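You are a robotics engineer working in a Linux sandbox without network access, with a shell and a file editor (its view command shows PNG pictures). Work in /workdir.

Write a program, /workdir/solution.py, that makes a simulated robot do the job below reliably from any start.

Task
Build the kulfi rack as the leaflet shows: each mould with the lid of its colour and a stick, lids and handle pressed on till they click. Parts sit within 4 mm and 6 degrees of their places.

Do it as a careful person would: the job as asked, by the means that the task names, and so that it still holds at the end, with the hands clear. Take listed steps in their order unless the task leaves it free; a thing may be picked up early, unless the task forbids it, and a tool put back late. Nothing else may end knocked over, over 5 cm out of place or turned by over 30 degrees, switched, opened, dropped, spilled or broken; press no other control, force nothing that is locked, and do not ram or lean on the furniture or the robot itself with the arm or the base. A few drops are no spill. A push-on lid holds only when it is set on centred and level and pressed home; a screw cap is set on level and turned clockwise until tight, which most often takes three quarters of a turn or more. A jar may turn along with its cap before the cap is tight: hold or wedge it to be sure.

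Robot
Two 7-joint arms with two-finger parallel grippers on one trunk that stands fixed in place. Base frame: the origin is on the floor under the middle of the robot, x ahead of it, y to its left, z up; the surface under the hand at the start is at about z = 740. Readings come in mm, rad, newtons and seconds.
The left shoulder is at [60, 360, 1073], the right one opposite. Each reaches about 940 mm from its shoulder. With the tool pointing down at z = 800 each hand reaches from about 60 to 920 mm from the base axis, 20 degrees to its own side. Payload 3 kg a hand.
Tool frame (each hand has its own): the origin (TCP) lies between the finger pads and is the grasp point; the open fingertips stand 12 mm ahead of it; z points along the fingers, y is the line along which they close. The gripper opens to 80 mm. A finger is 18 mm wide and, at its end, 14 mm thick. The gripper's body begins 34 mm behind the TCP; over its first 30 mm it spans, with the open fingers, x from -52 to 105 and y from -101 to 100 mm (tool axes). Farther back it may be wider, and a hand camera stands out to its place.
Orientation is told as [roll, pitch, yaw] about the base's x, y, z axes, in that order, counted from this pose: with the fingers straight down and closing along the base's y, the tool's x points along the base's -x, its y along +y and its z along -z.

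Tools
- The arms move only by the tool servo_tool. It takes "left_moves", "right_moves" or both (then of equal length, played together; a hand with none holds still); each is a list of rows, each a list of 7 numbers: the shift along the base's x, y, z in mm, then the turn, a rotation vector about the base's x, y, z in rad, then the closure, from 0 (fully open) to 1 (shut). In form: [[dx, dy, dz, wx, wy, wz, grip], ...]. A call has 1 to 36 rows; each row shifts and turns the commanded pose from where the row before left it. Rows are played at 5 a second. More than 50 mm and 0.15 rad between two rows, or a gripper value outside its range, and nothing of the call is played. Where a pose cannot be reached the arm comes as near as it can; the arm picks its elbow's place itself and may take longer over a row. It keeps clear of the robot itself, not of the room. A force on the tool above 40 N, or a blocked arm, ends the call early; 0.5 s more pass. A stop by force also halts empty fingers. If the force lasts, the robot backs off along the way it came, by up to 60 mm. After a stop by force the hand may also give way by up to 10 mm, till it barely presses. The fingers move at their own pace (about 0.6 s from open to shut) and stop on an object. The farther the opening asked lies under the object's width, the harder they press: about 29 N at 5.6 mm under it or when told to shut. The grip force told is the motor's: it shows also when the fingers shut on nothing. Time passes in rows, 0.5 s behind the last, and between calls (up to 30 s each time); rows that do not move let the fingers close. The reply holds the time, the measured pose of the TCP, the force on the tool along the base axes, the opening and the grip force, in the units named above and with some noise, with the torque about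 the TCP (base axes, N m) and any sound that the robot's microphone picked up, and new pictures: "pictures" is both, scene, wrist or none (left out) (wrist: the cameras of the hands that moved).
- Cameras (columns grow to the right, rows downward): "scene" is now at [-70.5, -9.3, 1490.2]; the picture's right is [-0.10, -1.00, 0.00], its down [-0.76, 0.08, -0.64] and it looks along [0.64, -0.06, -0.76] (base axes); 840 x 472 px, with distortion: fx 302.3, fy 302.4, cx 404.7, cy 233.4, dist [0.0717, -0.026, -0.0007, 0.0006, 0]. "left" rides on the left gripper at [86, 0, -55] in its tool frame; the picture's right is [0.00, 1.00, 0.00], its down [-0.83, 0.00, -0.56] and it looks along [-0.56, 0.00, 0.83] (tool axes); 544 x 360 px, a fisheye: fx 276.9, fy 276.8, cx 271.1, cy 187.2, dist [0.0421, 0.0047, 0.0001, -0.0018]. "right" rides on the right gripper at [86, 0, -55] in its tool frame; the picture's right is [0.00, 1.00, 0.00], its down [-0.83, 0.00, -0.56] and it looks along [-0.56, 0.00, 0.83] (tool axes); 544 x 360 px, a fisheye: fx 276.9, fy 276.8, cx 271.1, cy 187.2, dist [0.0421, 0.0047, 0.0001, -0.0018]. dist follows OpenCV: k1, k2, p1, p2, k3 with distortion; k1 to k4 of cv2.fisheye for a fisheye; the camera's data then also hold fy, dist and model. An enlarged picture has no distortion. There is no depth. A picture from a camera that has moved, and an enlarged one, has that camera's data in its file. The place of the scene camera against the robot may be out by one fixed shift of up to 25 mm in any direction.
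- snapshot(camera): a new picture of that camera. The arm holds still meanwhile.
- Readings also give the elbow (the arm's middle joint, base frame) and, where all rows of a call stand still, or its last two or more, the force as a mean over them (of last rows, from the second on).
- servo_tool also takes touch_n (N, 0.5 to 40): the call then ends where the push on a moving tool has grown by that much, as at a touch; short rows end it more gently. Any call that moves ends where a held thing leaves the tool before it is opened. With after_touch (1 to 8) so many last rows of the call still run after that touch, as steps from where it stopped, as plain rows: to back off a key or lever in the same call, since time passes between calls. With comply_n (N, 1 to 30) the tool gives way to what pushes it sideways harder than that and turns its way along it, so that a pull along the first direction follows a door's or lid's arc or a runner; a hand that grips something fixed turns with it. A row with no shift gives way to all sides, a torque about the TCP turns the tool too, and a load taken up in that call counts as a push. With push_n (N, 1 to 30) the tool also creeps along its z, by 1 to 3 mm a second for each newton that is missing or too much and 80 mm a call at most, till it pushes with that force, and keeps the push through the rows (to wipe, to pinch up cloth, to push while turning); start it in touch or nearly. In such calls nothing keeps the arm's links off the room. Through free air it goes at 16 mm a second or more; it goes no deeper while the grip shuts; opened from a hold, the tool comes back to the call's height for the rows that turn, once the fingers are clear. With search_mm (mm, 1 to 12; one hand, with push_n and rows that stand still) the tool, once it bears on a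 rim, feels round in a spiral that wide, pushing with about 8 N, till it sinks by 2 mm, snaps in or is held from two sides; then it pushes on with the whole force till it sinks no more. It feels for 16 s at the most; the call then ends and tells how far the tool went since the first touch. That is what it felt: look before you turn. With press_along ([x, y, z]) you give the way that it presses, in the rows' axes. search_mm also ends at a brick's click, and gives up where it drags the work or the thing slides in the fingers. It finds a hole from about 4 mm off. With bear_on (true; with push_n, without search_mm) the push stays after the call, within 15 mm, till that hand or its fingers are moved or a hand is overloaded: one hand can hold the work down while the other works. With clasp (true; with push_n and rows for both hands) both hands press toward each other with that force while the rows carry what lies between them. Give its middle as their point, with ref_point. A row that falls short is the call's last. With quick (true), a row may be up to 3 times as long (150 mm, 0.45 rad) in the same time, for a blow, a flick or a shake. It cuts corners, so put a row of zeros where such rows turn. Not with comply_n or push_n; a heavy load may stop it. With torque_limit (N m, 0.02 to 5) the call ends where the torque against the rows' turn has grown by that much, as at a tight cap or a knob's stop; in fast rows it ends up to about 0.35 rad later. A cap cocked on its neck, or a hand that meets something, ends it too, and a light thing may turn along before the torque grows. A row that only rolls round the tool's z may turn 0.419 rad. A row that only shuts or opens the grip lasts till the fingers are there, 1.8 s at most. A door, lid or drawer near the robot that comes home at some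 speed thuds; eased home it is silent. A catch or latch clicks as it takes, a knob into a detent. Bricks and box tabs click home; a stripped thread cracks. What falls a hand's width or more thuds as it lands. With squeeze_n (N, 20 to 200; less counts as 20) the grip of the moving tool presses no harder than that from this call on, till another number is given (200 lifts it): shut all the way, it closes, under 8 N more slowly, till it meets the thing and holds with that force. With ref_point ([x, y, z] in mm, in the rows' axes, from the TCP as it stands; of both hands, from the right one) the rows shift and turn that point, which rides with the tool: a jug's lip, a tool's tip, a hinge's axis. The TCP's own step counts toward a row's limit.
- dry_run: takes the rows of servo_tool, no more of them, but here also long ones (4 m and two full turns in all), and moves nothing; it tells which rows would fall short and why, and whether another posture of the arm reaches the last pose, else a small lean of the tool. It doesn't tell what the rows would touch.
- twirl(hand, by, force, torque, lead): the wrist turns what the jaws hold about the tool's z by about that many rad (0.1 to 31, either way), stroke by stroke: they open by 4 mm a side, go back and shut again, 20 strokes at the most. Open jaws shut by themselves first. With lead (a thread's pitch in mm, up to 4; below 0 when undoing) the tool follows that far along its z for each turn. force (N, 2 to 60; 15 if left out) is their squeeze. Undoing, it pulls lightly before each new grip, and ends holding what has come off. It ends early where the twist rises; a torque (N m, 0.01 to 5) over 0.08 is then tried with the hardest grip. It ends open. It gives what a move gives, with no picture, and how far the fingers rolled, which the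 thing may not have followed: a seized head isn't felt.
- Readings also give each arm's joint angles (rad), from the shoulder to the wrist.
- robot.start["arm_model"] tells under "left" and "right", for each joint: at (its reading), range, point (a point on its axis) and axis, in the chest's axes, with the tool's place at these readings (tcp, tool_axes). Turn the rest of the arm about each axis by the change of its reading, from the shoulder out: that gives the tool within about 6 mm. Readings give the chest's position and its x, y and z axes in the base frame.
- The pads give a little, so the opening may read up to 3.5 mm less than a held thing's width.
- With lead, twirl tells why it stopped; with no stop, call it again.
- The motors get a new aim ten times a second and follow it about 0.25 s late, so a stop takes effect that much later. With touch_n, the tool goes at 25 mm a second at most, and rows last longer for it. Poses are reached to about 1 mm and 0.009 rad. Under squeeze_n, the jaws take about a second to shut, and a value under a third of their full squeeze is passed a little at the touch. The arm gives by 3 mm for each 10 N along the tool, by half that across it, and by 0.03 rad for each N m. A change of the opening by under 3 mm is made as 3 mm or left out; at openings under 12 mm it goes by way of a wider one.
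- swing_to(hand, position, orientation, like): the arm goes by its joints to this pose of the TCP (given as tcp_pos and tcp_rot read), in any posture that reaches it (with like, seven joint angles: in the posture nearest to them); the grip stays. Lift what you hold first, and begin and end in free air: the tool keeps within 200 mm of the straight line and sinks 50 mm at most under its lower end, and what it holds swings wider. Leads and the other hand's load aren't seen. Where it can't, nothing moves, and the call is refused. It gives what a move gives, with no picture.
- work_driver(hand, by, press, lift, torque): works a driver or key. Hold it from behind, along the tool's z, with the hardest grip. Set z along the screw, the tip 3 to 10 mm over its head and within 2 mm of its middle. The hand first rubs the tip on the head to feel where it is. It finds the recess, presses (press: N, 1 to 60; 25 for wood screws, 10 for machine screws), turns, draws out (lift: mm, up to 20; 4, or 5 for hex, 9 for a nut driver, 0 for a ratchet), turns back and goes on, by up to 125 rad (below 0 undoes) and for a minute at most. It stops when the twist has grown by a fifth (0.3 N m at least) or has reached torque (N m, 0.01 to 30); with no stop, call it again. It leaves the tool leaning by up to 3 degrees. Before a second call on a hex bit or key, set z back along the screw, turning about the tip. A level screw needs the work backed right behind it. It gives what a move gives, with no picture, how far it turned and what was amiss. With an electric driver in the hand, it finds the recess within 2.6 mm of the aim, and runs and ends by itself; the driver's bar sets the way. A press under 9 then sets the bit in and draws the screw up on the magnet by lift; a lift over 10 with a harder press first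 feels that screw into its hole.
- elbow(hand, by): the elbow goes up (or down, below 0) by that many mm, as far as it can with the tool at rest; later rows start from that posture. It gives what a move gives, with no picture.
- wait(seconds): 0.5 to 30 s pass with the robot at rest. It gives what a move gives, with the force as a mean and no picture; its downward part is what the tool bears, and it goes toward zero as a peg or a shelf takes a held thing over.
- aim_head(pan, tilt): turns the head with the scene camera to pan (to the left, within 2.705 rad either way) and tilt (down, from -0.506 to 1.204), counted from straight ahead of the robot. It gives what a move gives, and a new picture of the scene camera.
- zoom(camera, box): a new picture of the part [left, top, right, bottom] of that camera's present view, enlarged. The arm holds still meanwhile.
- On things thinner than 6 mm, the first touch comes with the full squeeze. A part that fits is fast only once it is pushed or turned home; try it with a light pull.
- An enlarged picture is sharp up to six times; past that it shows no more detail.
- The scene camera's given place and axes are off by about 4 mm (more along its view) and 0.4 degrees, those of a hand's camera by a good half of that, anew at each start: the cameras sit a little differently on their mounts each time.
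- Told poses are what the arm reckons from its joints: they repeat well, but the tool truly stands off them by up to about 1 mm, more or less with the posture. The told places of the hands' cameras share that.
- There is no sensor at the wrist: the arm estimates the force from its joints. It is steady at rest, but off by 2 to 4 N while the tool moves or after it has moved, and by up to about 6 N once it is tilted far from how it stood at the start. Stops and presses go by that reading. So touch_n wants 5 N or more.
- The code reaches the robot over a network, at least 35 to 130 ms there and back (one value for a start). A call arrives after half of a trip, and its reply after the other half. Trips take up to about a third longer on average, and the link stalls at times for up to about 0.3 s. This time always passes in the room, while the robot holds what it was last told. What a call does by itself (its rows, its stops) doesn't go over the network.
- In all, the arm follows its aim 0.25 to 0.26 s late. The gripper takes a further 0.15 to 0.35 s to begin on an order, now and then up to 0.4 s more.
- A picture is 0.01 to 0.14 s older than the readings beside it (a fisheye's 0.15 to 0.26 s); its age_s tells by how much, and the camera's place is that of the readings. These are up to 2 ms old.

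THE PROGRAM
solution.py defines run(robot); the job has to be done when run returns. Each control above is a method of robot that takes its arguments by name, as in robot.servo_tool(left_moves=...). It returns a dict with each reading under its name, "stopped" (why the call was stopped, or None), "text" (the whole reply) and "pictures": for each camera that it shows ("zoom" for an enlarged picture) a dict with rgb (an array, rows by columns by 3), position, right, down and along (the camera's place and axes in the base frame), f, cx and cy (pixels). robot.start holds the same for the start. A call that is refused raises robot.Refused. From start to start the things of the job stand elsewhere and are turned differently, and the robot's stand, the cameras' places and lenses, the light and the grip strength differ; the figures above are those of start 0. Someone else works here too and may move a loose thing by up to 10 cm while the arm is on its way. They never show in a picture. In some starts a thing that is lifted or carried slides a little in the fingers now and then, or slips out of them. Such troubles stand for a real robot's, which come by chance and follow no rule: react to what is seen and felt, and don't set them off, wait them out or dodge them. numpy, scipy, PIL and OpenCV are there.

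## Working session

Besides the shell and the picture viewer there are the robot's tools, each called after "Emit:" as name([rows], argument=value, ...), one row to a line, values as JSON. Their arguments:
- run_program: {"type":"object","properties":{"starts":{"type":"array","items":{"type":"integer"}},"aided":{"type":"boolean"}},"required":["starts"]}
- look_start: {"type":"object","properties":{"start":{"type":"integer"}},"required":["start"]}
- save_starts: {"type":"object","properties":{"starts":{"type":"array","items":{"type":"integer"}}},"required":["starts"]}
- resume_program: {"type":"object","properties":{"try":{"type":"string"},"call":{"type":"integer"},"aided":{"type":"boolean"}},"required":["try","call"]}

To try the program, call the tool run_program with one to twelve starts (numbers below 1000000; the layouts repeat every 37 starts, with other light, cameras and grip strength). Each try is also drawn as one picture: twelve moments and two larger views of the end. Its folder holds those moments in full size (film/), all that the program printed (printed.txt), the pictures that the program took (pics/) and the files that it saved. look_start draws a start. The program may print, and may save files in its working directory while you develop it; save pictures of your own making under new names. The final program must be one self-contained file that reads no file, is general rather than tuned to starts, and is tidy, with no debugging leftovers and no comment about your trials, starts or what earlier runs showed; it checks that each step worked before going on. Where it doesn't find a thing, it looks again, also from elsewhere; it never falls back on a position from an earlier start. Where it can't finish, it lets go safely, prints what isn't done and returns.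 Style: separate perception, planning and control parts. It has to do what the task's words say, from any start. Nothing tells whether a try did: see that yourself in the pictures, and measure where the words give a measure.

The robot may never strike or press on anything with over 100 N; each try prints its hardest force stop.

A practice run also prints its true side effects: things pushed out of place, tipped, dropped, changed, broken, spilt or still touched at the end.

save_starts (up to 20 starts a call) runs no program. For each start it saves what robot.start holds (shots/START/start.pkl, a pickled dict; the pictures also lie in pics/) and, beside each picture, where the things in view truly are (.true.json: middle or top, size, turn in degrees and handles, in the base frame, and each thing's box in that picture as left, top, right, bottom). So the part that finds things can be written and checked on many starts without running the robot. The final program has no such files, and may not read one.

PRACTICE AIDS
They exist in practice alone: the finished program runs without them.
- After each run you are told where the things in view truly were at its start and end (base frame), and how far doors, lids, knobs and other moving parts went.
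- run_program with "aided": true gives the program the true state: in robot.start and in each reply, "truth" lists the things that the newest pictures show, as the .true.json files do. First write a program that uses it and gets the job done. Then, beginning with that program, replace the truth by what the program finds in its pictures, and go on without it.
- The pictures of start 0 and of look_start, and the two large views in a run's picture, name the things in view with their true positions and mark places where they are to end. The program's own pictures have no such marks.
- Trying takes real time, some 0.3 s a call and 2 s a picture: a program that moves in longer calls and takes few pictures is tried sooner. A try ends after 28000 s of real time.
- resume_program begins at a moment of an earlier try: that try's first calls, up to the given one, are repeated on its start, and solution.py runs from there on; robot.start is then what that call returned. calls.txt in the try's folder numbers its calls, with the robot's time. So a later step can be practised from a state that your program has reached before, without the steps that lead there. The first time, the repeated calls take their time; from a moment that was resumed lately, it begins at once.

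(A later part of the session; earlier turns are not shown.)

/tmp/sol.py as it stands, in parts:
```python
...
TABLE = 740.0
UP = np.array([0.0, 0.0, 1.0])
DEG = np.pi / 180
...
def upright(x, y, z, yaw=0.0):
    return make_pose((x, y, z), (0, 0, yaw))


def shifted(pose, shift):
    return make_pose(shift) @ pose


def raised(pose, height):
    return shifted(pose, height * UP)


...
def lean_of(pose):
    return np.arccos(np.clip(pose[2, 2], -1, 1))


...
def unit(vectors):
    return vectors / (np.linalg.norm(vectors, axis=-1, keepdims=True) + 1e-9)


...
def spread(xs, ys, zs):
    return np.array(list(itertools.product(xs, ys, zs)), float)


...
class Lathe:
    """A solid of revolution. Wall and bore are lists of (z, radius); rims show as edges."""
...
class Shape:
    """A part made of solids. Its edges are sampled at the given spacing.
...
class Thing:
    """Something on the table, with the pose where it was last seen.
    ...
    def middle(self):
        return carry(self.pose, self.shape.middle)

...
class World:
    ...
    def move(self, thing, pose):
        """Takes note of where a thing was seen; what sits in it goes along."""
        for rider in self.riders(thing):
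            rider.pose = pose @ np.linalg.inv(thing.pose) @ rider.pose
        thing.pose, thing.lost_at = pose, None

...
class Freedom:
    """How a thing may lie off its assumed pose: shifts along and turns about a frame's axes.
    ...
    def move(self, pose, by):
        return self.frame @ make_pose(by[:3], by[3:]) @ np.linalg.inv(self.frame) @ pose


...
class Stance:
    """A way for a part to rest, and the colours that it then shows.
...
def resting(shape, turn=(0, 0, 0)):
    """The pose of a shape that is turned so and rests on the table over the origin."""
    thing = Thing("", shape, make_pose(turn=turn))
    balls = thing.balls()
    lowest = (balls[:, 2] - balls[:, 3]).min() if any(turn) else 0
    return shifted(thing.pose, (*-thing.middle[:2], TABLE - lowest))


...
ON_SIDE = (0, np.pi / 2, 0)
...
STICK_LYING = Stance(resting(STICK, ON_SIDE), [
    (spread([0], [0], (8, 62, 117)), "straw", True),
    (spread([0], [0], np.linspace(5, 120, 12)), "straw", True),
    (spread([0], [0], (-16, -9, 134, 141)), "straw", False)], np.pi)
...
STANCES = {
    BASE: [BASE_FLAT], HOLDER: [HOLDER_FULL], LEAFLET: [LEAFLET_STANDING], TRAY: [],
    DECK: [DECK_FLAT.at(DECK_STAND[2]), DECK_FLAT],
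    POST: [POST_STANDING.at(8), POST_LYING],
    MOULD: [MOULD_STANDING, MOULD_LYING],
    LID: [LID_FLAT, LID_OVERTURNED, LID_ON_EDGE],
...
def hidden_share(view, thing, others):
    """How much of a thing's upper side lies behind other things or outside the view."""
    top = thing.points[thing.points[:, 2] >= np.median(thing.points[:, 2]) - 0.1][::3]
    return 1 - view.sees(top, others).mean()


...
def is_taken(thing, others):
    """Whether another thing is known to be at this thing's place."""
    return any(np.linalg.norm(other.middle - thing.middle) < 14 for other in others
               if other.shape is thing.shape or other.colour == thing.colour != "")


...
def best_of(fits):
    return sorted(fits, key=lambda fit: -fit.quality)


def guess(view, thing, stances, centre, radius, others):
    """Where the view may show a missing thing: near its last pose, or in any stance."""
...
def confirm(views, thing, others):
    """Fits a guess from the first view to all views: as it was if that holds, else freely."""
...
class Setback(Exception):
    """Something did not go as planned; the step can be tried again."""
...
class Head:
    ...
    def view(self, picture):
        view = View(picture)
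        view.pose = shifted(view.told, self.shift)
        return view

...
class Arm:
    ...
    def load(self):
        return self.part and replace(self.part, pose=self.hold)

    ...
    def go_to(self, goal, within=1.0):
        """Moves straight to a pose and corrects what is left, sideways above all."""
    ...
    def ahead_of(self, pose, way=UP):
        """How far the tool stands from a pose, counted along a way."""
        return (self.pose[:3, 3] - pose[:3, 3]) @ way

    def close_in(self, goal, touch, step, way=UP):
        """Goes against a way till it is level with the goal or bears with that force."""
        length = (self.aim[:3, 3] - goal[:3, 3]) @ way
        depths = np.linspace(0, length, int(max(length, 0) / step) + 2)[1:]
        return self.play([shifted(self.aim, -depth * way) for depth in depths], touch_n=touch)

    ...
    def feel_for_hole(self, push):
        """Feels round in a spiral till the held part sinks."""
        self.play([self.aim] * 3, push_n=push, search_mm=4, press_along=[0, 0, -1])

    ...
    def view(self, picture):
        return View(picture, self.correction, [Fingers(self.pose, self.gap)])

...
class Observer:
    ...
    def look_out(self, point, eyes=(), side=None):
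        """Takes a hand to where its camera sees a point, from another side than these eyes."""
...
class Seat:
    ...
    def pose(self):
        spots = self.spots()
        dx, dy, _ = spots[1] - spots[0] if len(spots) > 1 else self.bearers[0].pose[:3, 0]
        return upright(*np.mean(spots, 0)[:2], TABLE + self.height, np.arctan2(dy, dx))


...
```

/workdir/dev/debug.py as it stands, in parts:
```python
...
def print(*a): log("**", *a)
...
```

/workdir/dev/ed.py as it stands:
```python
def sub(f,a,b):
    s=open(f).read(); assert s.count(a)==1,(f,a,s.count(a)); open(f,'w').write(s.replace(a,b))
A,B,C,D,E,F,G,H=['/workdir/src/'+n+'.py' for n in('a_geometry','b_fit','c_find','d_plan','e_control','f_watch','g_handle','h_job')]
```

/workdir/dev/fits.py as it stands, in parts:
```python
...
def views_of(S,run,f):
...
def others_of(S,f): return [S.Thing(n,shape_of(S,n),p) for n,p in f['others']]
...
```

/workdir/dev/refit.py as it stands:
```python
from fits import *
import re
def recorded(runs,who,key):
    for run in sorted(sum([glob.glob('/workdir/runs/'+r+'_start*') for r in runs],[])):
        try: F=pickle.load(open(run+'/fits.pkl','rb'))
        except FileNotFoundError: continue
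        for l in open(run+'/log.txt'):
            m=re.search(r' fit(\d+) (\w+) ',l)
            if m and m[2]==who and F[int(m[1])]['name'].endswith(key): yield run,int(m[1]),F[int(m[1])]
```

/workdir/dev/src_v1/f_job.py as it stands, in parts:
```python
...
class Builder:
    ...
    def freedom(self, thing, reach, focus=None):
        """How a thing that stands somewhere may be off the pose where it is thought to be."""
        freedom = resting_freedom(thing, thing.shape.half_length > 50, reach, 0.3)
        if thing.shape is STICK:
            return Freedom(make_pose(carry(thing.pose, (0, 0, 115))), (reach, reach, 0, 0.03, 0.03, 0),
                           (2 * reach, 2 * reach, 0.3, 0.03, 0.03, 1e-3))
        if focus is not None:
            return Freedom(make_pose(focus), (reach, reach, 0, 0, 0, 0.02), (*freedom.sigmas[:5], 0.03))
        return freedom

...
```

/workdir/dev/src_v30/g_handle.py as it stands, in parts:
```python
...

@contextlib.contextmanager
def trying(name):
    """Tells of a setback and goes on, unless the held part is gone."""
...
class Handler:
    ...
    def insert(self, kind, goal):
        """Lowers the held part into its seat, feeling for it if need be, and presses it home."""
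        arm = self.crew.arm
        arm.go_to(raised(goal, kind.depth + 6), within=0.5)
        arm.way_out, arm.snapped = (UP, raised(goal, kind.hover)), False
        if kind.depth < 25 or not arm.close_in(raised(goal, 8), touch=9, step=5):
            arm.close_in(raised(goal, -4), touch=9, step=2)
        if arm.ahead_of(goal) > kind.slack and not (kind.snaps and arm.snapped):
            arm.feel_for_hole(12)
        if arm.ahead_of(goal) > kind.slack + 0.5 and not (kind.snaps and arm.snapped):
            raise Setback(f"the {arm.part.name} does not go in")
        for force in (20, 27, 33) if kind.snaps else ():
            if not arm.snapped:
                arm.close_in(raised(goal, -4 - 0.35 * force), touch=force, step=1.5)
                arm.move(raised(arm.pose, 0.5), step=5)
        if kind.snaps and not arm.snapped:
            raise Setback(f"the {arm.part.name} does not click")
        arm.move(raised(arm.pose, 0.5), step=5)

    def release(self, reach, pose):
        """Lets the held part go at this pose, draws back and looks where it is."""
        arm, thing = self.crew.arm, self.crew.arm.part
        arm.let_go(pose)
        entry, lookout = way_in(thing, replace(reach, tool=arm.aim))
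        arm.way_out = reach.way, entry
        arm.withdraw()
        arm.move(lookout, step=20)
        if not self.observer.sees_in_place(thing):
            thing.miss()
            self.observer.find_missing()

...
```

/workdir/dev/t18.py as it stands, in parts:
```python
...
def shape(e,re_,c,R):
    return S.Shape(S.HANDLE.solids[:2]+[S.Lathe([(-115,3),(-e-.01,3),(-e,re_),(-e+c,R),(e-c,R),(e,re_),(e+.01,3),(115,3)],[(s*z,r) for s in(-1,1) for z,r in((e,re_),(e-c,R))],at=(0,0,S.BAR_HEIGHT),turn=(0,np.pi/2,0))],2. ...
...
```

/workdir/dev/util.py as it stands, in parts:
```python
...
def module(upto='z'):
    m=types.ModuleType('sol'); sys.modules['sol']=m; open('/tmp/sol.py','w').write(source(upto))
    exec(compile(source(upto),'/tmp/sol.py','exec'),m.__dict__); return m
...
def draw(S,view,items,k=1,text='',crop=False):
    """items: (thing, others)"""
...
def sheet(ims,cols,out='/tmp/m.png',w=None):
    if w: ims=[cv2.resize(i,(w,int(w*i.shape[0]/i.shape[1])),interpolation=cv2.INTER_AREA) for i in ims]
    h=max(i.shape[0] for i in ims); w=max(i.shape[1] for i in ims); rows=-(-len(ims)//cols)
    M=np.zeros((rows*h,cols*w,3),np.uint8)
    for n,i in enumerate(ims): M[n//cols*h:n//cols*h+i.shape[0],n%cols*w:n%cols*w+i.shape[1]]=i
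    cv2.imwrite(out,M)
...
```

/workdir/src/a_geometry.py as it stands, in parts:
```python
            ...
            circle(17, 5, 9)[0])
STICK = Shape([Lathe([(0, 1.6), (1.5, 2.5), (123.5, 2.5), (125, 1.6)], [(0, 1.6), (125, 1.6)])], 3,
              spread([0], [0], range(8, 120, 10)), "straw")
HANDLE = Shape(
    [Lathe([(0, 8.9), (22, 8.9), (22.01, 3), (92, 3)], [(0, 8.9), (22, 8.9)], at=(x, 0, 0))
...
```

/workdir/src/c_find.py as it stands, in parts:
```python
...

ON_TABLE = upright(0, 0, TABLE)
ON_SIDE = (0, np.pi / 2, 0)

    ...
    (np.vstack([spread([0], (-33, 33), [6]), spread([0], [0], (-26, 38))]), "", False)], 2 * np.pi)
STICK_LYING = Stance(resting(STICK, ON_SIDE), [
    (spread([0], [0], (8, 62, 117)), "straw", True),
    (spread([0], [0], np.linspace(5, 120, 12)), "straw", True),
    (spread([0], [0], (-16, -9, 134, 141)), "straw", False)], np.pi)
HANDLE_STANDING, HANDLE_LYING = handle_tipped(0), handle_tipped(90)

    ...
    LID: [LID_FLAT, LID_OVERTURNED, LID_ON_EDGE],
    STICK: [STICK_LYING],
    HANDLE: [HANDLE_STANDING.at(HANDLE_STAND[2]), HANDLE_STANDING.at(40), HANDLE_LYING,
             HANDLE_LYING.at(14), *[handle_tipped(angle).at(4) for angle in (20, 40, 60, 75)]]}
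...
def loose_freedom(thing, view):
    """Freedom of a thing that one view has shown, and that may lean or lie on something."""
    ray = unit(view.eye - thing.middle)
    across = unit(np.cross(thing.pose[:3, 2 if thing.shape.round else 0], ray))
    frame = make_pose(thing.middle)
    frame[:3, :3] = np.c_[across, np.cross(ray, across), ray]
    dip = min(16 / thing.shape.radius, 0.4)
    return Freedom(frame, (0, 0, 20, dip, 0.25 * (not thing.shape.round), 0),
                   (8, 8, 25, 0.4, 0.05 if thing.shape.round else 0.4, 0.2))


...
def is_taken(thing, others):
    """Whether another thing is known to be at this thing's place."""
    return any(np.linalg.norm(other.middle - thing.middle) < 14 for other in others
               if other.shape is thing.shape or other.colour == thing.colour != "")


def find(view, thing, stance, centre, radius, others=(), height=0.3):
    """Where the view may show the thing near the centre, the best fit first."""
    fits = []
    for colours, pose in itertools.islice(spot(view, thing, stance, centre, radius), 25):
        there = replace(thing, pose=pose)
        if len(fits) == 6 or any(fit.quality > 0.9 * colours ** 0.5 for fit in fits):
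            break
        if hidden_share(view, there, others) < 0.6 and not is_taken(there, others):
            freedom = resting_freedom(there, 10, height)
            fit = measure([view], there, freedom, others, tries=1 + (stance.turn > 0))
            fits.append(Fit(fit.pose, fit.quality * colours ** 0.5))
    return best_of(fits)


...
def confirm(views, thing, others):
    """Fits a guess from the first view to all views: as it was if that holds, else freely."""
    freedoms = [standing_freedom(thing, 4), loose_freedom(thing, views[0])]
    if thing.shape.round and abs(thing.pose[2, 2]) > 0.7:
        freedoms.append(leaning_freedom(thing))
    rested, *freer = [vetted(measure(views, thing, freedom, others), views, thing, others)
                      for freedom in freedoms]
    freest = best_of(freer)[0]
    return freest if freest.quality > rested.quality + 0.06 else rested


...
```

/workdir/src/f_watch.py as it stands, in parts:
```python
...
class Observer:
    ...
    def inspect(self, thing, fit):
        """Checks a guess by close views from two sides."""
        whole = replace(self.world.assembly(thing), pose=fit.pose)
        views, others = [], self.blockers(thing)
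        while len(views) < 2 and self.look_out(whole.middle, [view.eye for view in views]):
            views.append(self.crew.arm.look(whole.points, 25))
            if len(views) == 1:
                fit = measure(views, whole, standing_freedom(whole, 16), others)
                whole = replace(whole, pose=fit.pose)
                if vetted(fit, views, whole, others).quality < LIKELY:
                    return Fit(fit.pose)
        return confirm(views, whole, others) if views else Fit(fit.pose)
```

```bash
cd /workdir/runs;  c() { sed 's/  */ /g' | cut -c1-${1:-150}; }; awk '$1>=821 && $1<=1208' 032_start109/log.txt | grep -E "\*\* |STEP|inspect|confirm" | grep -vE "untwist" | c | head -30; awk '$1>=1195 && $1<=1208' 032_start109/log.txt | grep -E "confirm" | c;  awk '$1>=2289' 032_start109/log.txt | grep -E "\*\* |STEP|heard|stopped" | grep -vE "untwist|locate " | c 200| head -20; awk '$1>=2300 && $1<=2420' 032_start109/log.txt | grep -E "#" | c 130 | head -40
```

```text
 821 ** purple stick: the stick slipped out of the fingers
 821 ** locate stick [559.1 224.2 930.3]
 830 fit204 inspect stick q0.87 d [ 0.3 2.2 -0. ] lean 90.0 dyaw -0.4 ERR [ 35.9 -104.9 -43.5] tilt 44
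 840 fit208 inspect stick q0.30 d [-14.3 5.4 0. ] lean 90.0 dyaw 10.1 ERR [ 19.8 25.2 -43.5] tilt 44
 844 fit209 confirm stick q0.31 d [-5.2 2.6 0. ] lean 90.0 dyaw 4.0 ERR [ 14.7 27.8 -43.5] tilt 44
 844 fit210 confirm stick q0.24 d [-2.4 5.4 15.2] lean 84.8 dyaw -179.3 ERR [ 17.4 30.6 -28.3] tilt 44
 850 fit211 inspect stick q0.45 d [14.5 -7.2 -0. ] lean 90.0 dyaw 14.9 ERR [138.5 25. -75.5] tilt 1
 862 fit219 inspect stick q0.49 d [ 5.4 15.8 -0. ] lean 90.0 dyaw -0.1 ERR [-217.2 -85.3 -74.6] tilt 0
 870 fit220 inspect stick q0.32 d [ 5.1 10.6 -0.1] lean 2.9 dyaw 0.0 ERR [ 34.5 -162. 24.8] tilt 44
 874 fit221 confirm stick q0.21 d [ 0. 0.9 -0. ] lean 4.1 dyaw 0.0 ERR [ 34.5 -161. 24.8] tilt 44
 874 fit222 confirm stick q0.21 d [ 1.5 -6.1 -10.9] lean 4.3 dyaw 0.9 ERR [ 36.1 -168.1 14. ] tilt 44
 874 fit223 confirm stick q0.27 d [-4.9 18.4 -0.3] lean 15.7 dyaw -0.6 ERR [ 29.6 -143.5 24.5] tilt 44
 891 fit231 inspect stick q0.23 d [-16.7 -0.5 0. ] lean 90.0 dyaw 10.1 ERR [ 31.7 15.3 -43.5] tilt 44
 898 fit232 inspect stick q0.47 d [ 6.5 -7.5 -0. ] lean 90.0 dyaw -0.4 ERR [-53.1 459.4 -75.5] tilt 1
 908 fit240 inspect stick q0.23 d [-15.7 -0.1 0. ] lean 90.0 dyaw 9.3 ERR [ 32.2 14.9 -43.5] tilt 44
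 912 fit241 inspect stick q0.19 d [-3.7 1.9 -0. ] lean 90.0 dyaw 4.9 ERR [ 191.6 -149.1 -43.5] tilt 44
 918 fit246 inspect stick q0.24 d [-11. 17.2 0. ] lean 90.0 dyaw -16.1 ERR [ 37.2 32.4 -43.5] tilt 44
 922 fit247 confirm stick q0.21 d [-2.6 1.1 -0. ] lean 90.0 dyaw -2.1 ERR [ 34.6 33.5 -43.5] tilt 44
 922 fit248 confirm stick q0.21 d [-1.2 2.4 5.5] lean 97.2 dyaw -1.3 ERR [ 36. 34.7 -38. ] tilt 44
 929 fit249 inspect stick q0.19 d [ 2.3 1.8 -0. ] lean 90.0 dyaw -4.7 ERR [ 197.8 -149.4 -43.5] tilt 44
 937 fit254 inspect stick q0.70 d [-1.2 12.8 -0. ] lean 90.0 dyaw 2.4 ERR [ 37.8 -136.2 -43.5] tilt 44
 940 fit255 inspect stick q0.53 d [-16.6 14.4 0. ] lean 90.0 dyaw -7.9 ERR [ 10.9 -61.4 -43.5] tilt 44
 944 fit256 confirm stick q0.36 d [-0.2 3.7 -0. ] lean 90.0 dyaw -0.0 ERR [ 10.7 -57.7 -43.5] tilt 44
 944 fit257 confirm stick q0.32 d [-1. 3. 10.1] lean 94.5 dyaw -5.6 ERR [ 9.9 -58.4 -33.4] tilt 44
 953 fit265 inspect stick q0.48 d [ -0.8 -14.7 0. ] lean 90.0 dyaw 0.4 ERR [-265.8 -82.4 -43.5] tilt 44
 956 fit266 inspect stick q0.52 d [ -0.1 -12.4 -0. ] lean 90.0 dyaw 0.0 ERR [-265. -53.7 -43.5] tilt 44
 965 fit274 inspect stick q0.30 d [ 0. 8.7 -0. ] lean 3.5 dyaw 0.0 ERR [ 27.5 -157.4 24.8] tilt 44
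 970 fit275 confirm stick q0.24 d [-0.4 1.4 -0. ] lean 4.7 dyaw -0.0 ERR [ 27.1 -155.9 24.8] tilt 44
 970 fit276 confirm stick q0.28 d [ 0.2 -1. -1.7] lean 16.7 dyaw -1.0 ERR [ 27.7 -158.4 23.1] tilt 44
 970 fit277 confirm stick q0.39 d [-12.8 -5.8 0. ] lean 26.6 dyaw -3.0 ERR [ 14.7 -163.1 24.8] tilt 44
 1208 fit403 confirm stick q0.44 d [-0.3 -0. -0. ] lean 90.0 dyaw 2.0 ERR [ 8.9 -30.9 -43.5] tilt 44
 1208 fit404 confirm stick q0.44 d [-0.6 1. 3.1] lean 88.2 dyaw 0.8 ERR [ 8.5 -29.8 -40.4] tilt 44
 2289 ** orange stick: the stick does not go in
 2289 ** orange stick: the stick is not in
 2313 #1066 l 6 {'touch_n': 7} [459.2 662.1 755.2] [ -0.4 -15.6 -133.4] F [-0.9 -1.4 2.5] gap 3.5 stopped in row 6 (left hand): TOUCH
 2319 STEP orange stick l+70:29 [422.8 624.5 742.6]
 2326 #1076 l 5 {'touch_n': 10} [464.2 666.8 759.9] [ 0.5 -19.1 -133.8] F [-1.5 -1.9 3.1] gap 21.4 stopped in row 5 (left hand): TOUCH
 2327 ** orange stick: the fingers met something on the way to the stick
 2347 ** located stick True [425.7 625.7 742.5] lean 90
 2347 STEP orange stick l+84:30 [425.7 625.7 742.5]
 2359 #1095 l 5 {'touch_n': 6} [462.5 663.7 753. ] [ 0. -6.3 -133.9] F [-1.3 -0.1 1.1] gap 21.8 stopped in row 5 (left hand): TOUCH
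 2383 #1104 l 18 {'touch_n': 9} [499.9 414.1 950.9] [ 3.6 84.7 57.7] F [-2.7 -1.9 2.9] gap 0.0 heard: thud, thud stopped in row 6 (left hand): TOUCH
 2383 ** orange stick: the stick slipped out of the fingers
 2425 ** located stick True [453.6 390.8 742.5] lean 90
 2516 ** orange stick: no part can be brought there
 2568 ** orange stick: no part can be brought there
 2622 ** purple stick: no part can be brought there
 2676 ** purple stick: no part can be brought there
 2732 ** purple stick: no part can be brought there
 2784 ** purple stick: no part can be brought there
 2845 ** purple stick: no part can be brought there
 2905 ** purple stick: no part can be brought there
 2306 #1062 l 35 [459.5 662.7 880.9] [ -0.3 -14.1 -133.4] F [-1. -1.7 0.7] gap 3.5
 2309 #1064 l 8 [459.7 663. 796.4] [ -0.4 -15.5 -133.4] F [ 0.6 -1.6 0.8] gap 3.5
 2311 #1065 l 7 {'touch_n': 9} [459. 663. 762.2] [ -0.4 -15.5 -133.4] F [-0.9 -1.5 1.5] gap 3.5
 2313 #1066 l 6 {'touch_n': 7} [459.2 662.1 755.2] [ -0.4 -15.6 -133.4] F [-0.9 -1.4 2.5] gap 3.5 stopped in row 6 (left hand): TO
 2314 #1067 l 2 [459.3 662.2 755.2] [ -0.4 -15.6 -133.4] F [-1. -1.2 2.6] gap 3.5
 2316 #1068 l 3 [459.3 662.2 755.2] [ -0.4 -15.6 -133.4] F [-0.9 -1.2 2.7] gap 21.4
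 2317 #1069 l 4 [459.1 662.8 777.7] [ -0.4 -15.6 -133.4] F [-1.8 -3.2 -2.5] gap 21.4
 2319 #1070 l 5 [459.2 662.3 828.2] [ -0.4 -15.5 -133.4] F [-2.9 -1.4 -1.5] gap 21.4
 2322 #1073 l 6 [460.3 664. 827.6] [ 0.3 -19.9 -133.7] F [-0.6 -2.2 1.4] gap 49.5
 2324 #1075 l 5 [463.4 665.8 776.5] [ 0.3 -20.1 -133.8] F [-1. -2.5 1.1] gap 21.4
 2326 #1076 l 5 {'touch_n': 10} [464.2 666.8 759.9] [ 0.5 -19.1 -133.8] F [-1.5 -1.9 3.1] gap 21.4 stopped in row 5 (left hand): T
 2327 #1077 l 2 [463.3 666.7 760.5] [ -0.1 -19.7 -133.5] F [-1.5 -1.2 2.3] gap 21.4
 2329 #1078 l 3 [463.6 665.5 776.3] [ -0.1 -20.1 -133.5] F [-0.7 -1.2 -0.7] gap 21.4
 2331 #1079 wait
 2339 #1081 l 36 [385.6 626. 974.7] [-0.1 -0.8 -0.3] F [ 0.5 -1. -3.2] gap 80.0
 2340 #1082 l 1 [385.6 626. 974.7] [-0.1 -0.8 -0.3] F [ 0.5 -1. -3.2] gap 80.0
 2342 #1085 l 4 [385.4 625.1 974.7] [ 0. -0.4 0. ] F [ 0.7 -1.8 -1.7] gap 80.0
 2347 #1088 l 16 [405.8 659.9 974.4] [ 0.2 -0.2 -59.7] F [-1.3 -0.1 -0.9] gap 80.0
 2354 #1091 l 20 [462.9 664.7 825.5] [ 0. -6.3 -133.8] F [-1. -1.3 1.4] gap 49.9
 2356 #1093 l 5 [462. 664.3 774.9] [ 0. -6.3 -133.9] F [-1.9 -1.2 1.1] gap 21.8
 2357 #1094 l 5 {'touch_n': 10} [462.6 663.7 753.4] [ 0. -6.3 -133.9] F [-1. 0.6 1.6] gap 21.8
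 2359 #1095 l 5 {'touch_n': 6} [462.5 663.7 753. ] [ 0. -6.3 -133.9] F [-1.3 -0.1 1.1] gap 21.8 stopped in row 5 (left hand): TOUC
 2360 #1096 l 2 [462.6 663.8 753. ] [ 0. -6.3 -133.9] F [-1.4 -0.2 1.1] gap 21.8
 2362 #1097 l 3 [462.6 663.8 753.4] [ 0. -6.3 -133.9] F [-1.1 -1.2 0.4] gap 3.5
 2364 #1098 l 7 [461.8 664.1 802. ] [ 0. -6.3 -133.8] F [ 0.7 -1.2 -1. ] gap 3.5
 2372 #1100 l 36 [482.2 533.1 918.4] [ -0.1 41.4 -35.7] F [ 0.1 -3.2 0.1] gap 3.5
 2379 #1101 l 34 [499.9 414.2 996.7] [ 0.9 84. 54.5] F [-3. -1.2 0.8] gap 3.5
 2382 #1103 l 4 [499.7 414.2 968.3] [ 3.8 84.5 57.8] F [-2.7 -2. 2.9] gap 3.5
 2383 #1104 l 18 {'touch_n': 9} [499.9 414.1 950.9] [ 3.6 84.7 57.7] F [-2.7 -1.9 2.9] gap 0.0 heard: thud, thud stopped in row 6 
 2385 #1105 l 7 [499.8 414.4 997.5] [ 3.3 84.7 57.4] F [-2. -3.3 0.4] gap 21.8
 2388 #1106 wait
 2394 #1108 l 21 [405. 331.4 975.5] [ 0.1 0. 40. ] F [-1.2 -1.1 0.1] gap 80.0
 2396 #1109 l 7 [ 404.4 332. 1129.8] [ 0.1 0.1 40. ] F [-0.6 -2.4 -0.6] gap 80.0
 2398 #1110 l 6 [ 450.2 220.1 1139.8] [ 0.1 0.1 40. ] F [-1.7 -0.3 -0.3] gap 80.0
 2403 #1111 swing_to
 2406 #1112 l 12 [405.5 331.2 974.5] [-0.1 0.1 39.7] F [-0.5 -0.6 -1. ] gap 80.0
 2415 #1115 l 33 [469.8 412.1 974.3] [ -0.1 0.3 -99.7] F [-1. -2.5 -0.6] gap 80.0
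```

```bash
cd /workdir/dev && cat > /tmp/e2.py <<'E'
from ed import *
sub(A,'''STICK = Shape([Lathe([(0, 1.6), (1.5, 2.5), (123.5, 2.5), (125, 1.6)], [(0, 1.6), (125, 1.6)])], 3,
              spread([0], [0], range(8, 120, 10)), "straw")
''','''STICK_WALL = [(0, 1.6), (1.5, 2.5), (123.5, 2.5), (125, 1.6)]
STICK = Shape([Lathe(STICK_WALL, STICK_WALL)], 6, spread([0], [0], range(8, 120, 10)), "straw")
''')
sub(C,'''STICK_LYING = Stance(resting(STICK, ON_SIDE), [
    (spread([0], [0], (8, 62, 117)), "straw", True),
    (spread([0], [0], np.linspace(5, 120, 12)), "straw", True),
    (spread([0], [0], (-16, -9, 134, 141)), "straw", False)], np.pi)
''','''STICK_LYING = stick_tipped(90)
''')
sub(C,'''ON_TABLE = upright(0, 0, TABLE)
''','''def stick_tipped(angle):
    return Stance(resting(STICK, (0, angle * DEG, 0)), [
        (spread([0], [0], (8, 62, 117)), "straw", True),
        (spread([0], [0], np.linspace(5, 120, 12)), "straw", True),
        (spread([0], [0], (-16, -9, 134, 141)), "straw", False)], np.pi * (1 + (angle < 90)))


ON_TABLE = upright(0, 0, TABLE)
''')
sub(C,'''    STICK: [STICK_LYING],
''','''    STICK: [STICK_LYING, *map(stick_tipped, (68, 46, 24))],
''')
sub(C,'''    return any(np.linalg.norm(other.middle - thing.middle) < 14 for other in others
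               if other.shape is thing.shape or other.colour == thing.colour != "")
''','''    if thing.shape is STICK:
        return any(np.mean(cKDTree(other.points).query(thing.points)[0] < 8) > 0.5
                   for other in others if other.shape is STICK)
    return any(np.linalg.norm(other.middle - thing.middle) < 14 for other in others
               if other.shape is thing.shape or other.colour == thing.colour != "")
''')
sub(G,'''        if kind.depth < 25 or not arm.close_in(raised(goal, 8), touch=9, step=5):
            arm.close_in(raised(goal, -4), touch=9, step=2)
        if arm.ahead_of(goal) > kind.slack and not (kind.snaps and arm.snapped):
            arm.feel_for_hole(12)
''','''        way = self.thread(kind, goal) if kind.shape is STICK else UP
        if kind.depth < 25 or not arm.close_in(raised(goal, 8), touch=9, step=5, way=way):
            arm.close_in(raised(goal, -4), touch=9, step=2)
        if (arm.ahead_of(goal) > kind.slack and kind.shape is not STICK
                and not (kind.snaps and arm.snapped)):
            arm.feel_for_hole(12)
''')
sub(G,'''    def release(self, reach, pose):''','''    def thread(self, kind, goal):
        """Dabs round a hole till the held stick enters it; gives the way back from the goal.

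        A stick would swivel in the fingers if it were dragged along.
        """
        arm, across = self.crew.arm, goal[:3, 1]
        for ahead, aside in DABS:
            over = shifted(raised(goal, kind.depth + 6), ahead * np.cross(across, UP) + aside * across)
            if ahead or aside:
                arm.move(raised(arm.aim, -arm.ahead_of(over)), step=5)
                arm.go_to(over, within=0.5)
            if not arm.close_in(raised(over, -18), touch=6, step=2):
                return unit(arm.aim[:3, 3] - goal[:3, 3])
        raise Setback("the stick does not find its hole")

    def release(self, reach, pose):''')
sub(G,'''@contextlib.contextmanager
''','''# Where a stick is tried, off the middle of its hole: along the pads and across them.
DABS = [(0, 0), (3.5, 0), (-3.5, 0), (0, 3.5), (0, -3.5), (7, 0), (-7, 0)]


@contextlib.contextmanager
''')
E
PYTHONPATH=. python3 /tmp/e2.py; cat > t40.py <<'E'
from refit import *
import time
S=module(); run='/workdir/runs/032_start109'
F=pickle.load(open(run+'/fits.pkl','rb'))
L=[(i,f) for r,i,f in recorded(['032'],'<listcomp>','stick') if r==run]+[(i,f) for r,i,f in recorded(['032'],'guess','stick') if r==run]
ims=[]
for i,f in sorted(L,key=lambda a:a[0])[:6]:
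    v=views_of(S,run,f)[0]; o=others_of(S,f); t=S.Thing('stick',S.STICK,f['before']); t0=time.time()
    fits=S.guess(v,t,S.STANCES[S.STICK],(559,224,760),190,o)
    print(i,'%.1fs'%(time.time()-t0),[('%.2f'%x.quality,round(S.lean_of(x.pose)/S.DEG),S.replace(t,pose=x.pose).middle.round()) for x in fits[:4]])
    ims.append(draw(S,v,[(S.replace(t,pose=x.pose),o) for x in fits[:2]],1,str(i)))
print(F[204]['truth']); sheet(ims,2,w=740)
E
python3 t40.py
```

```text
202 5.5s [('0.67', 24, array([389., 288., 798.])), ('0.66', 46, array([579.,  67., 785.])), ('0.59', 46, array([553.,  73., 785.])), ('0.55', 24, array([556., 203., 798.]))]
205 5.1s [('0.71', 90, array([577., 159., 743.])), ('0.61', 46, array([565., 192., 785.])), ('0.60', 46, array([570., 204., 785.])), ('0.59', 68, array([586., 215., 765.]))]
212 5.5s [('0.71', 46, array([606.,  76., 785.])), ('0.63', 46, array([586.,  94., 785.])), ('0.61', 1, array([595.,  25., 811.])), ('0.57', 68, array([600., 111., 765.]))]
224 4.0s [('0.74', 46, array([449., 372., 785.])), ('0.68', 68, array([582., 189., 765.])), ('0.68', 68, array([591., 204., 765.])), ('0.68', 46, array([583., 131., 785.]))]
233 4.3s [('0.73', 68, array([582., 188., 765.])), ('0.72', 68, array([585., 193., 765.])), ('0.72', 90, array([613., 209., 743.])), ('0.71', 68, array([582., 188., 765.]))]
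242 3.4s [('0.85', 68, array([585., 193., 765.])), ('0.80', 90, array([598., 184., 742.])), ('0.77', 90, array([613., 209., 742.])), ('0.74', 46, array([568., 190., 785.]))]
{'name': 'bamboo stick', 'centre': [565.0, 194.0, 786.0], 'size': [5.0, 5.0, 125.0], 'yaw': -50.0, 'tilt': 44, 'foot_top_z': [739.0, 833.0]}
```

View /tmp/m.png

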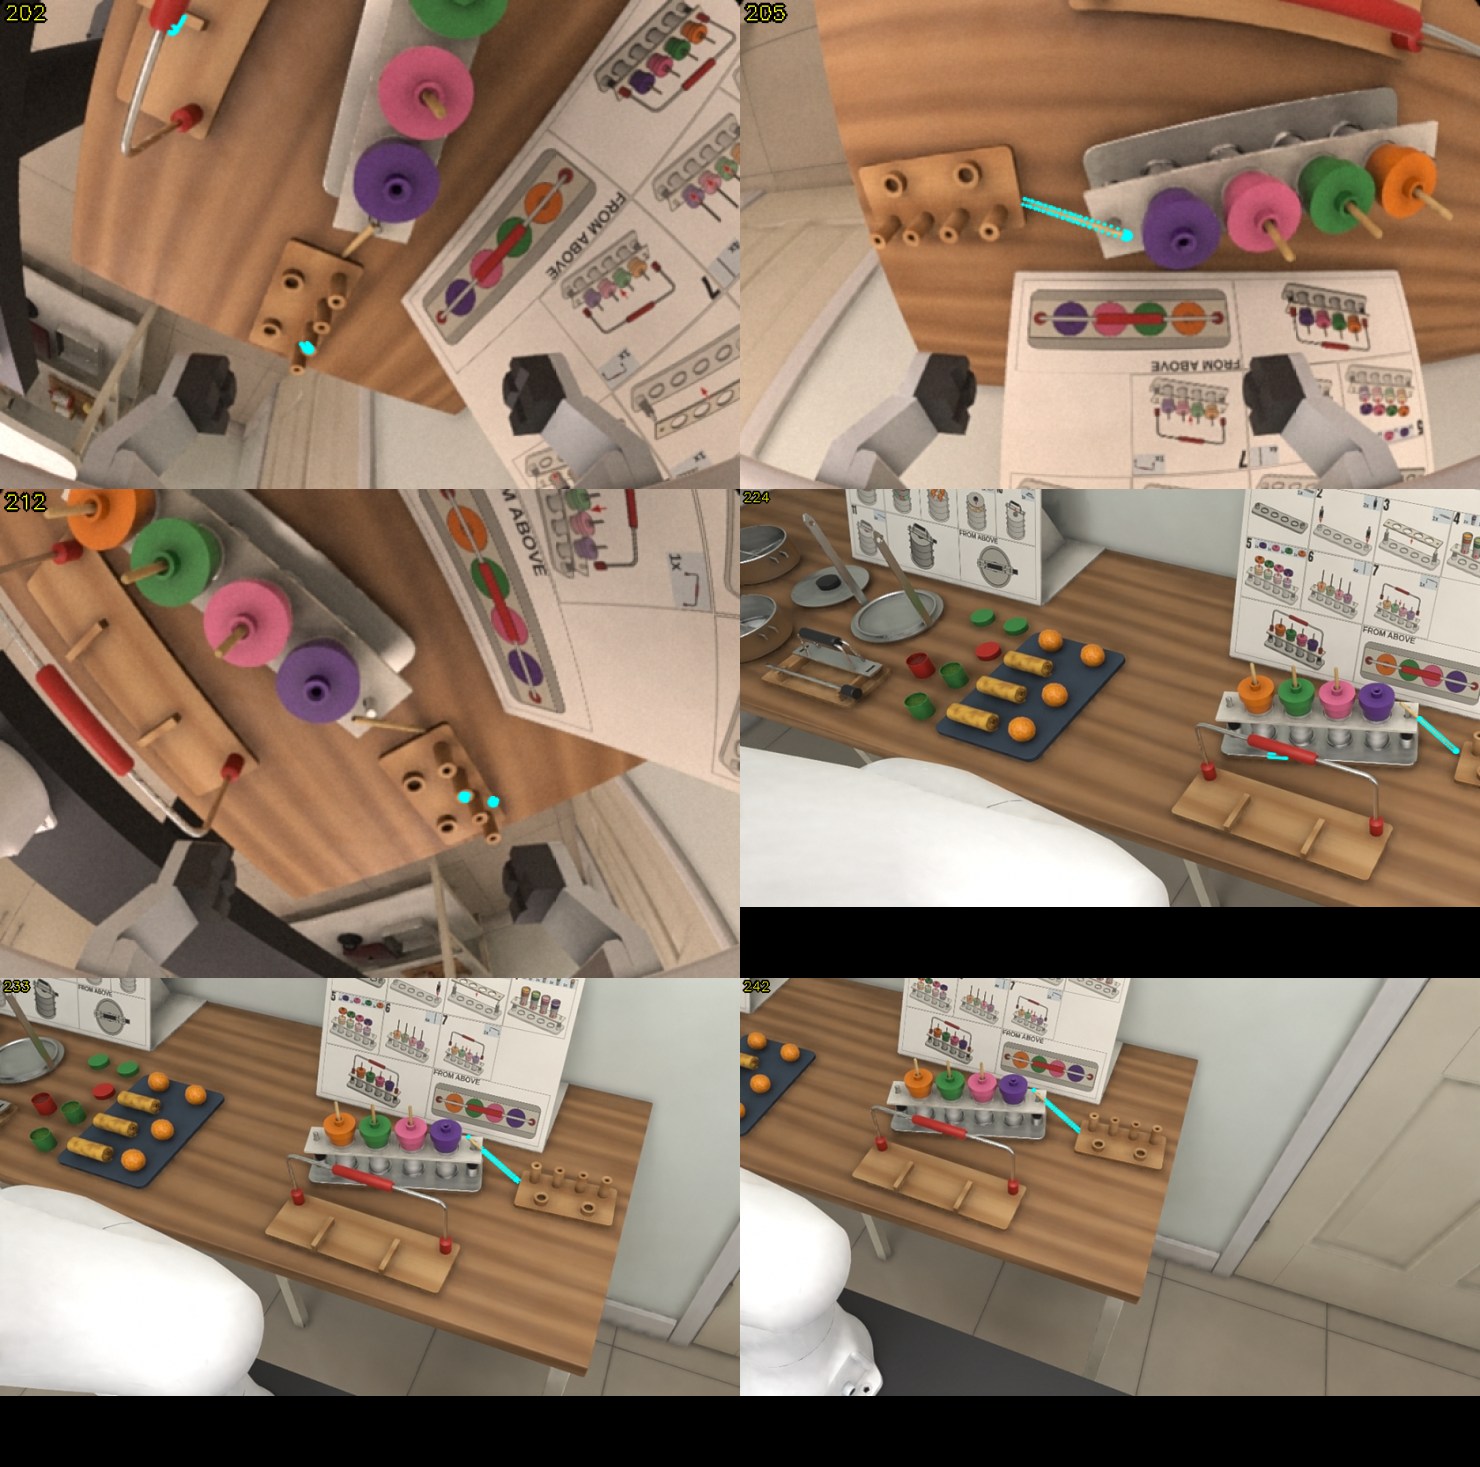

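```bash
cd /workdir/dev && cat > /tmp/e3.py <<'E'
from ed import *
sub(C,'''*map(stick_tipped, (68, 46, 24))],''','''*map(stick_tipped, (60, 35))],''')
sub(C,'''    dip = min(16 / thing.shape.radius, 0.4)
''','''    if thing.shape is STICK:
        return Freedom(frame, (0, 20, 60, 0.8, 0, 0), (8, 40, 80, 1.0, 0.05, 0.2))
    dip = min(16 / thing.shape.radius, 0.4)
''')
sub(C,'''        if hidden_share(view, there, others) < 0.6 and not is_taken(there, others):
''','''        end_on = thing.shape is STICK and abs(unit(view.eye - there.middle) @ pose[:3, 2]) > 0.9
        if hidden_share(view, there, others) < 0.6 and not is_taken(there, others) and not end_on:
''')
E
PYTHONPATH=. python3 /tmp/e3.py; cat > t40.py <<'E'
from refit import *
import time
S=module(); run='/workdir/runs/032_start109'
L=sorted([(i,f) for r,i,f in recorded(['032'],'guess','stick') if r==run]+[(i,f) for r,i,f in recorded(['032'],'<listcomp>','stick') if r==run],key=lambda a:a[0])[:3]
V=[views_of(S,run,f)[0] for i,f in L]
for n,(i,f) in enumerate(L):
    v=V[n]; o=others_of(S,f); t=S.Thing('stick',S.STICK,f['before']); t0=time.time()
    fits=S.guess(v,t,S.STANCES[S.STICK],(559,224,760),190,o)
    d=lambda x:('%.2f'%x.quality,round(S.lean_of(x.pose)/S.DEG),S.replace(t,pose=x.pose).middle.round())
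    print(i,'%.1fs'%(time.time()-t0))
    for x in fits[:3]:
        print('  ',d(x),'->',[d(S.confirm([v,w],S.replace(t,pose=x.pose),o)) for w in V if w is not v])
E
python3 t40.py
```

```text
202 4.0s
   ('0.47', 60, array([588., 131., 773.])) -> [('0.45', 60, array([582., 132., 773.])), ('0.56', 92, array([584., 120., 790.]))]
   ('0.46', 60, array([585., 100., 773.])) -> [('0.52', 60, array([583.,  99., 773.])), ('0.54', 60, array([589.,  98., 773.]))]
   ('0.40', 35, array([588.,  73., 793.])) -> [('0.42', 35, array([587.,  72., 793.])), ('0.57', 52, array([583.,  82., 803.]))]
205 3.9s
   ('0.71', 90, array([577., 159., 743.])) -> [('0.70', 90, array([575., 155., 742.])), ('0.48', 90, array([579., 164., 743.]))]
   ('0.56', 60, array([578., 205., 773.])) -> [('0.43', 60, array([575., 200., 773.])), ('0.38', 60, array([578., 207., 773.]))]
   ('0.42', 35, array([568., 211., 793.])) -> [('0.71', 60, array([568., 215., 794.])), ('0.64', 45, array([565., 193., 786.]))]
212 4.3s
   ('0.61', 1, array([595.,  25., 811.])) -> [('0.29', 28, array([601.,  44., 812.])), ('0.37', 19, array([594.,  38., 808.]))]
   ('0.50', 60, array([572., 176., 773.])) -> [('0.68', 45, array([565., 193., 785.])), ('0.39', 60, array([575., 174., 773.]))]
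   ('0.49', 35, array([604., 111., 793.])) -> [('0.34', 35, array([604., 103., 793.])), ('0.74', 98, array([605., 127., 808.]))]
```

```bash
cd /workdir/dev && cat > /tmp/e4.py <<'E'
from ed import *
sub(C,'''    freest = best_of(freer)[0]
    return freest if freest.quality > rested.quality + 0.06 else rested
''','''    freest = max(freer, key=lambda fit: fit.support)
    return freest if freest.support > 1.13 * max(rested.support, 0) else rested
''')
sub(F,'''        """Checks a guess by close views from two sides."""''','''        """Checks a guess by close views from two sides; a thin stick, from three."""''')
sub(F,'''        while len(views) < 2 and self.look_out(whole.middle, [view.eye for view in views]):
''','''        while (len(views) < 2 + (thing.shape is STICK)
               and self.look_out(whole.middle, [view.eye for view in views])):
''')
E
PYTHONPATH=. python3 /tmp/e4.py; sed -i 's/\[d(S.confirm(\[v,w\],S.replace(t,pose=x.pose),o)) for w in V if w is not v\]/d(S.confirm([v]+[w for w in V if w is not v],S.replace(t,pose=x.pose),o))/' t40.py; python3 t40.py
```

```text
202 4.3s
   ('0.47', 60, array([588., 131., 773.])) -> ('0.42', 99, array([584., 123., 787.]))
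   ('0.46', 60, array([585., 100., 773.])) -> ('0.46', 60, array([590.,  98., 773.]))
   ('0.40', 35, array([588.,  73., 793.])) -> ('0.45', 52, array([583.,  82., 803.]))
205 4.0s
   ('0.71', 90, array([577., 159., 743.])) -> ('0.45', 87, array([577., 170., 750.]))
   ('0.56', 60, array([578., 205., 773.])) -> ('0.49', 101, array([588., 217., 764.]))
   ('0.42', 35, array([568., 211., 793.])) -> ('0.63', 44, array([562., 202., 798.]))
212 4.3s
   ('0.61', 1, array([595.,  25., 811.])) -> ('0.26', 7, array([600.,  29., 810.]))
   ('0.50', 60, array([572., 176., 773.])) -> ('0.66', 45, array([565., 193., 786.]))
   ('0.49', 35, array([604., 111., 793.])) -> ('0.36', 35, array([604., 103., 793.]))
```

```bash
cd /workdir; ls; ls src dev; wc -l src/*.py; awk 'length>100' src/*.py; cat build.sh; ls runs | tail -20
```

```text
__pycache__
build.sh
dev
mont.py
pics
runs
shots
solution.py
src
start0
tab.py
dev:
bias.py
cal.json
debug.py
dims.py
ed.py
ev.sh
fits.py
g_job_old.py
jt.py
last.py
leaf.json
leaf37.json
lib0.py
lib1.py
real.pkl
rect.py
refit.py
scene.json
src_v1
src_v26
src_v30
stats.py
t10.py
t11.py
t12.py
t13.py
t14.py
t15.py
t16.py
t17.py
t18.py
t19.py
t2.py
t20.py
t21.py
t22.py
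t23.py
t24.py
t25.py
t26.py
t27.py
t28.py
t29.py
t3.py
t30.py
t31.py
t32.py
t33.py
t34.py
t35.py
t36.py
t37.py
t38.py
t39.py
t4.py
t40.py
t5.py
t6.py
t7.py
t8.py
t9.py
t_cal.py
util.py
w.py
x_35.py
x_drop.py
x_dry.py
x_flip.py
x_post.py
x_room.py
x_skip.py

src:
a_geometry.py
b_fit.py
c_find.py
d_plan.py
e_control.py
f_watch.py
g_handle.py
h_job.py
   414 src/a_geometry.py
   303 src/b_fit.py
   293 src/c_find.py
   690 src/d_plan.py
   299 src/e_control.py
   274 src/f_watch.py
   254 src/g_handle.py
   219 src/h_job.py
  2746 total
            over = shifted(raised(goal, kind.depth + 6), ahead * np.cross(across, UP) + aside * across)
#!/bin/bash
# ./build.sh [debug [extra files]]
cd /workdir; cat src/*.py > solution.py
if [ "$1" = debug ]; then cat dev/debug.py "${@:2}" >> solution.py; fi
python3 -m py_compile solution.py && wc -l solution.py
029_start35
030_start12
030_start2
030_start3
030_start5
030_start7
030_start9
031_start101
032_start102
032_start103
032_start104
032_start105
032_start106
032_start107
032_start108
032_start109
032_start110
032_start111
032_start112
032_start113
```

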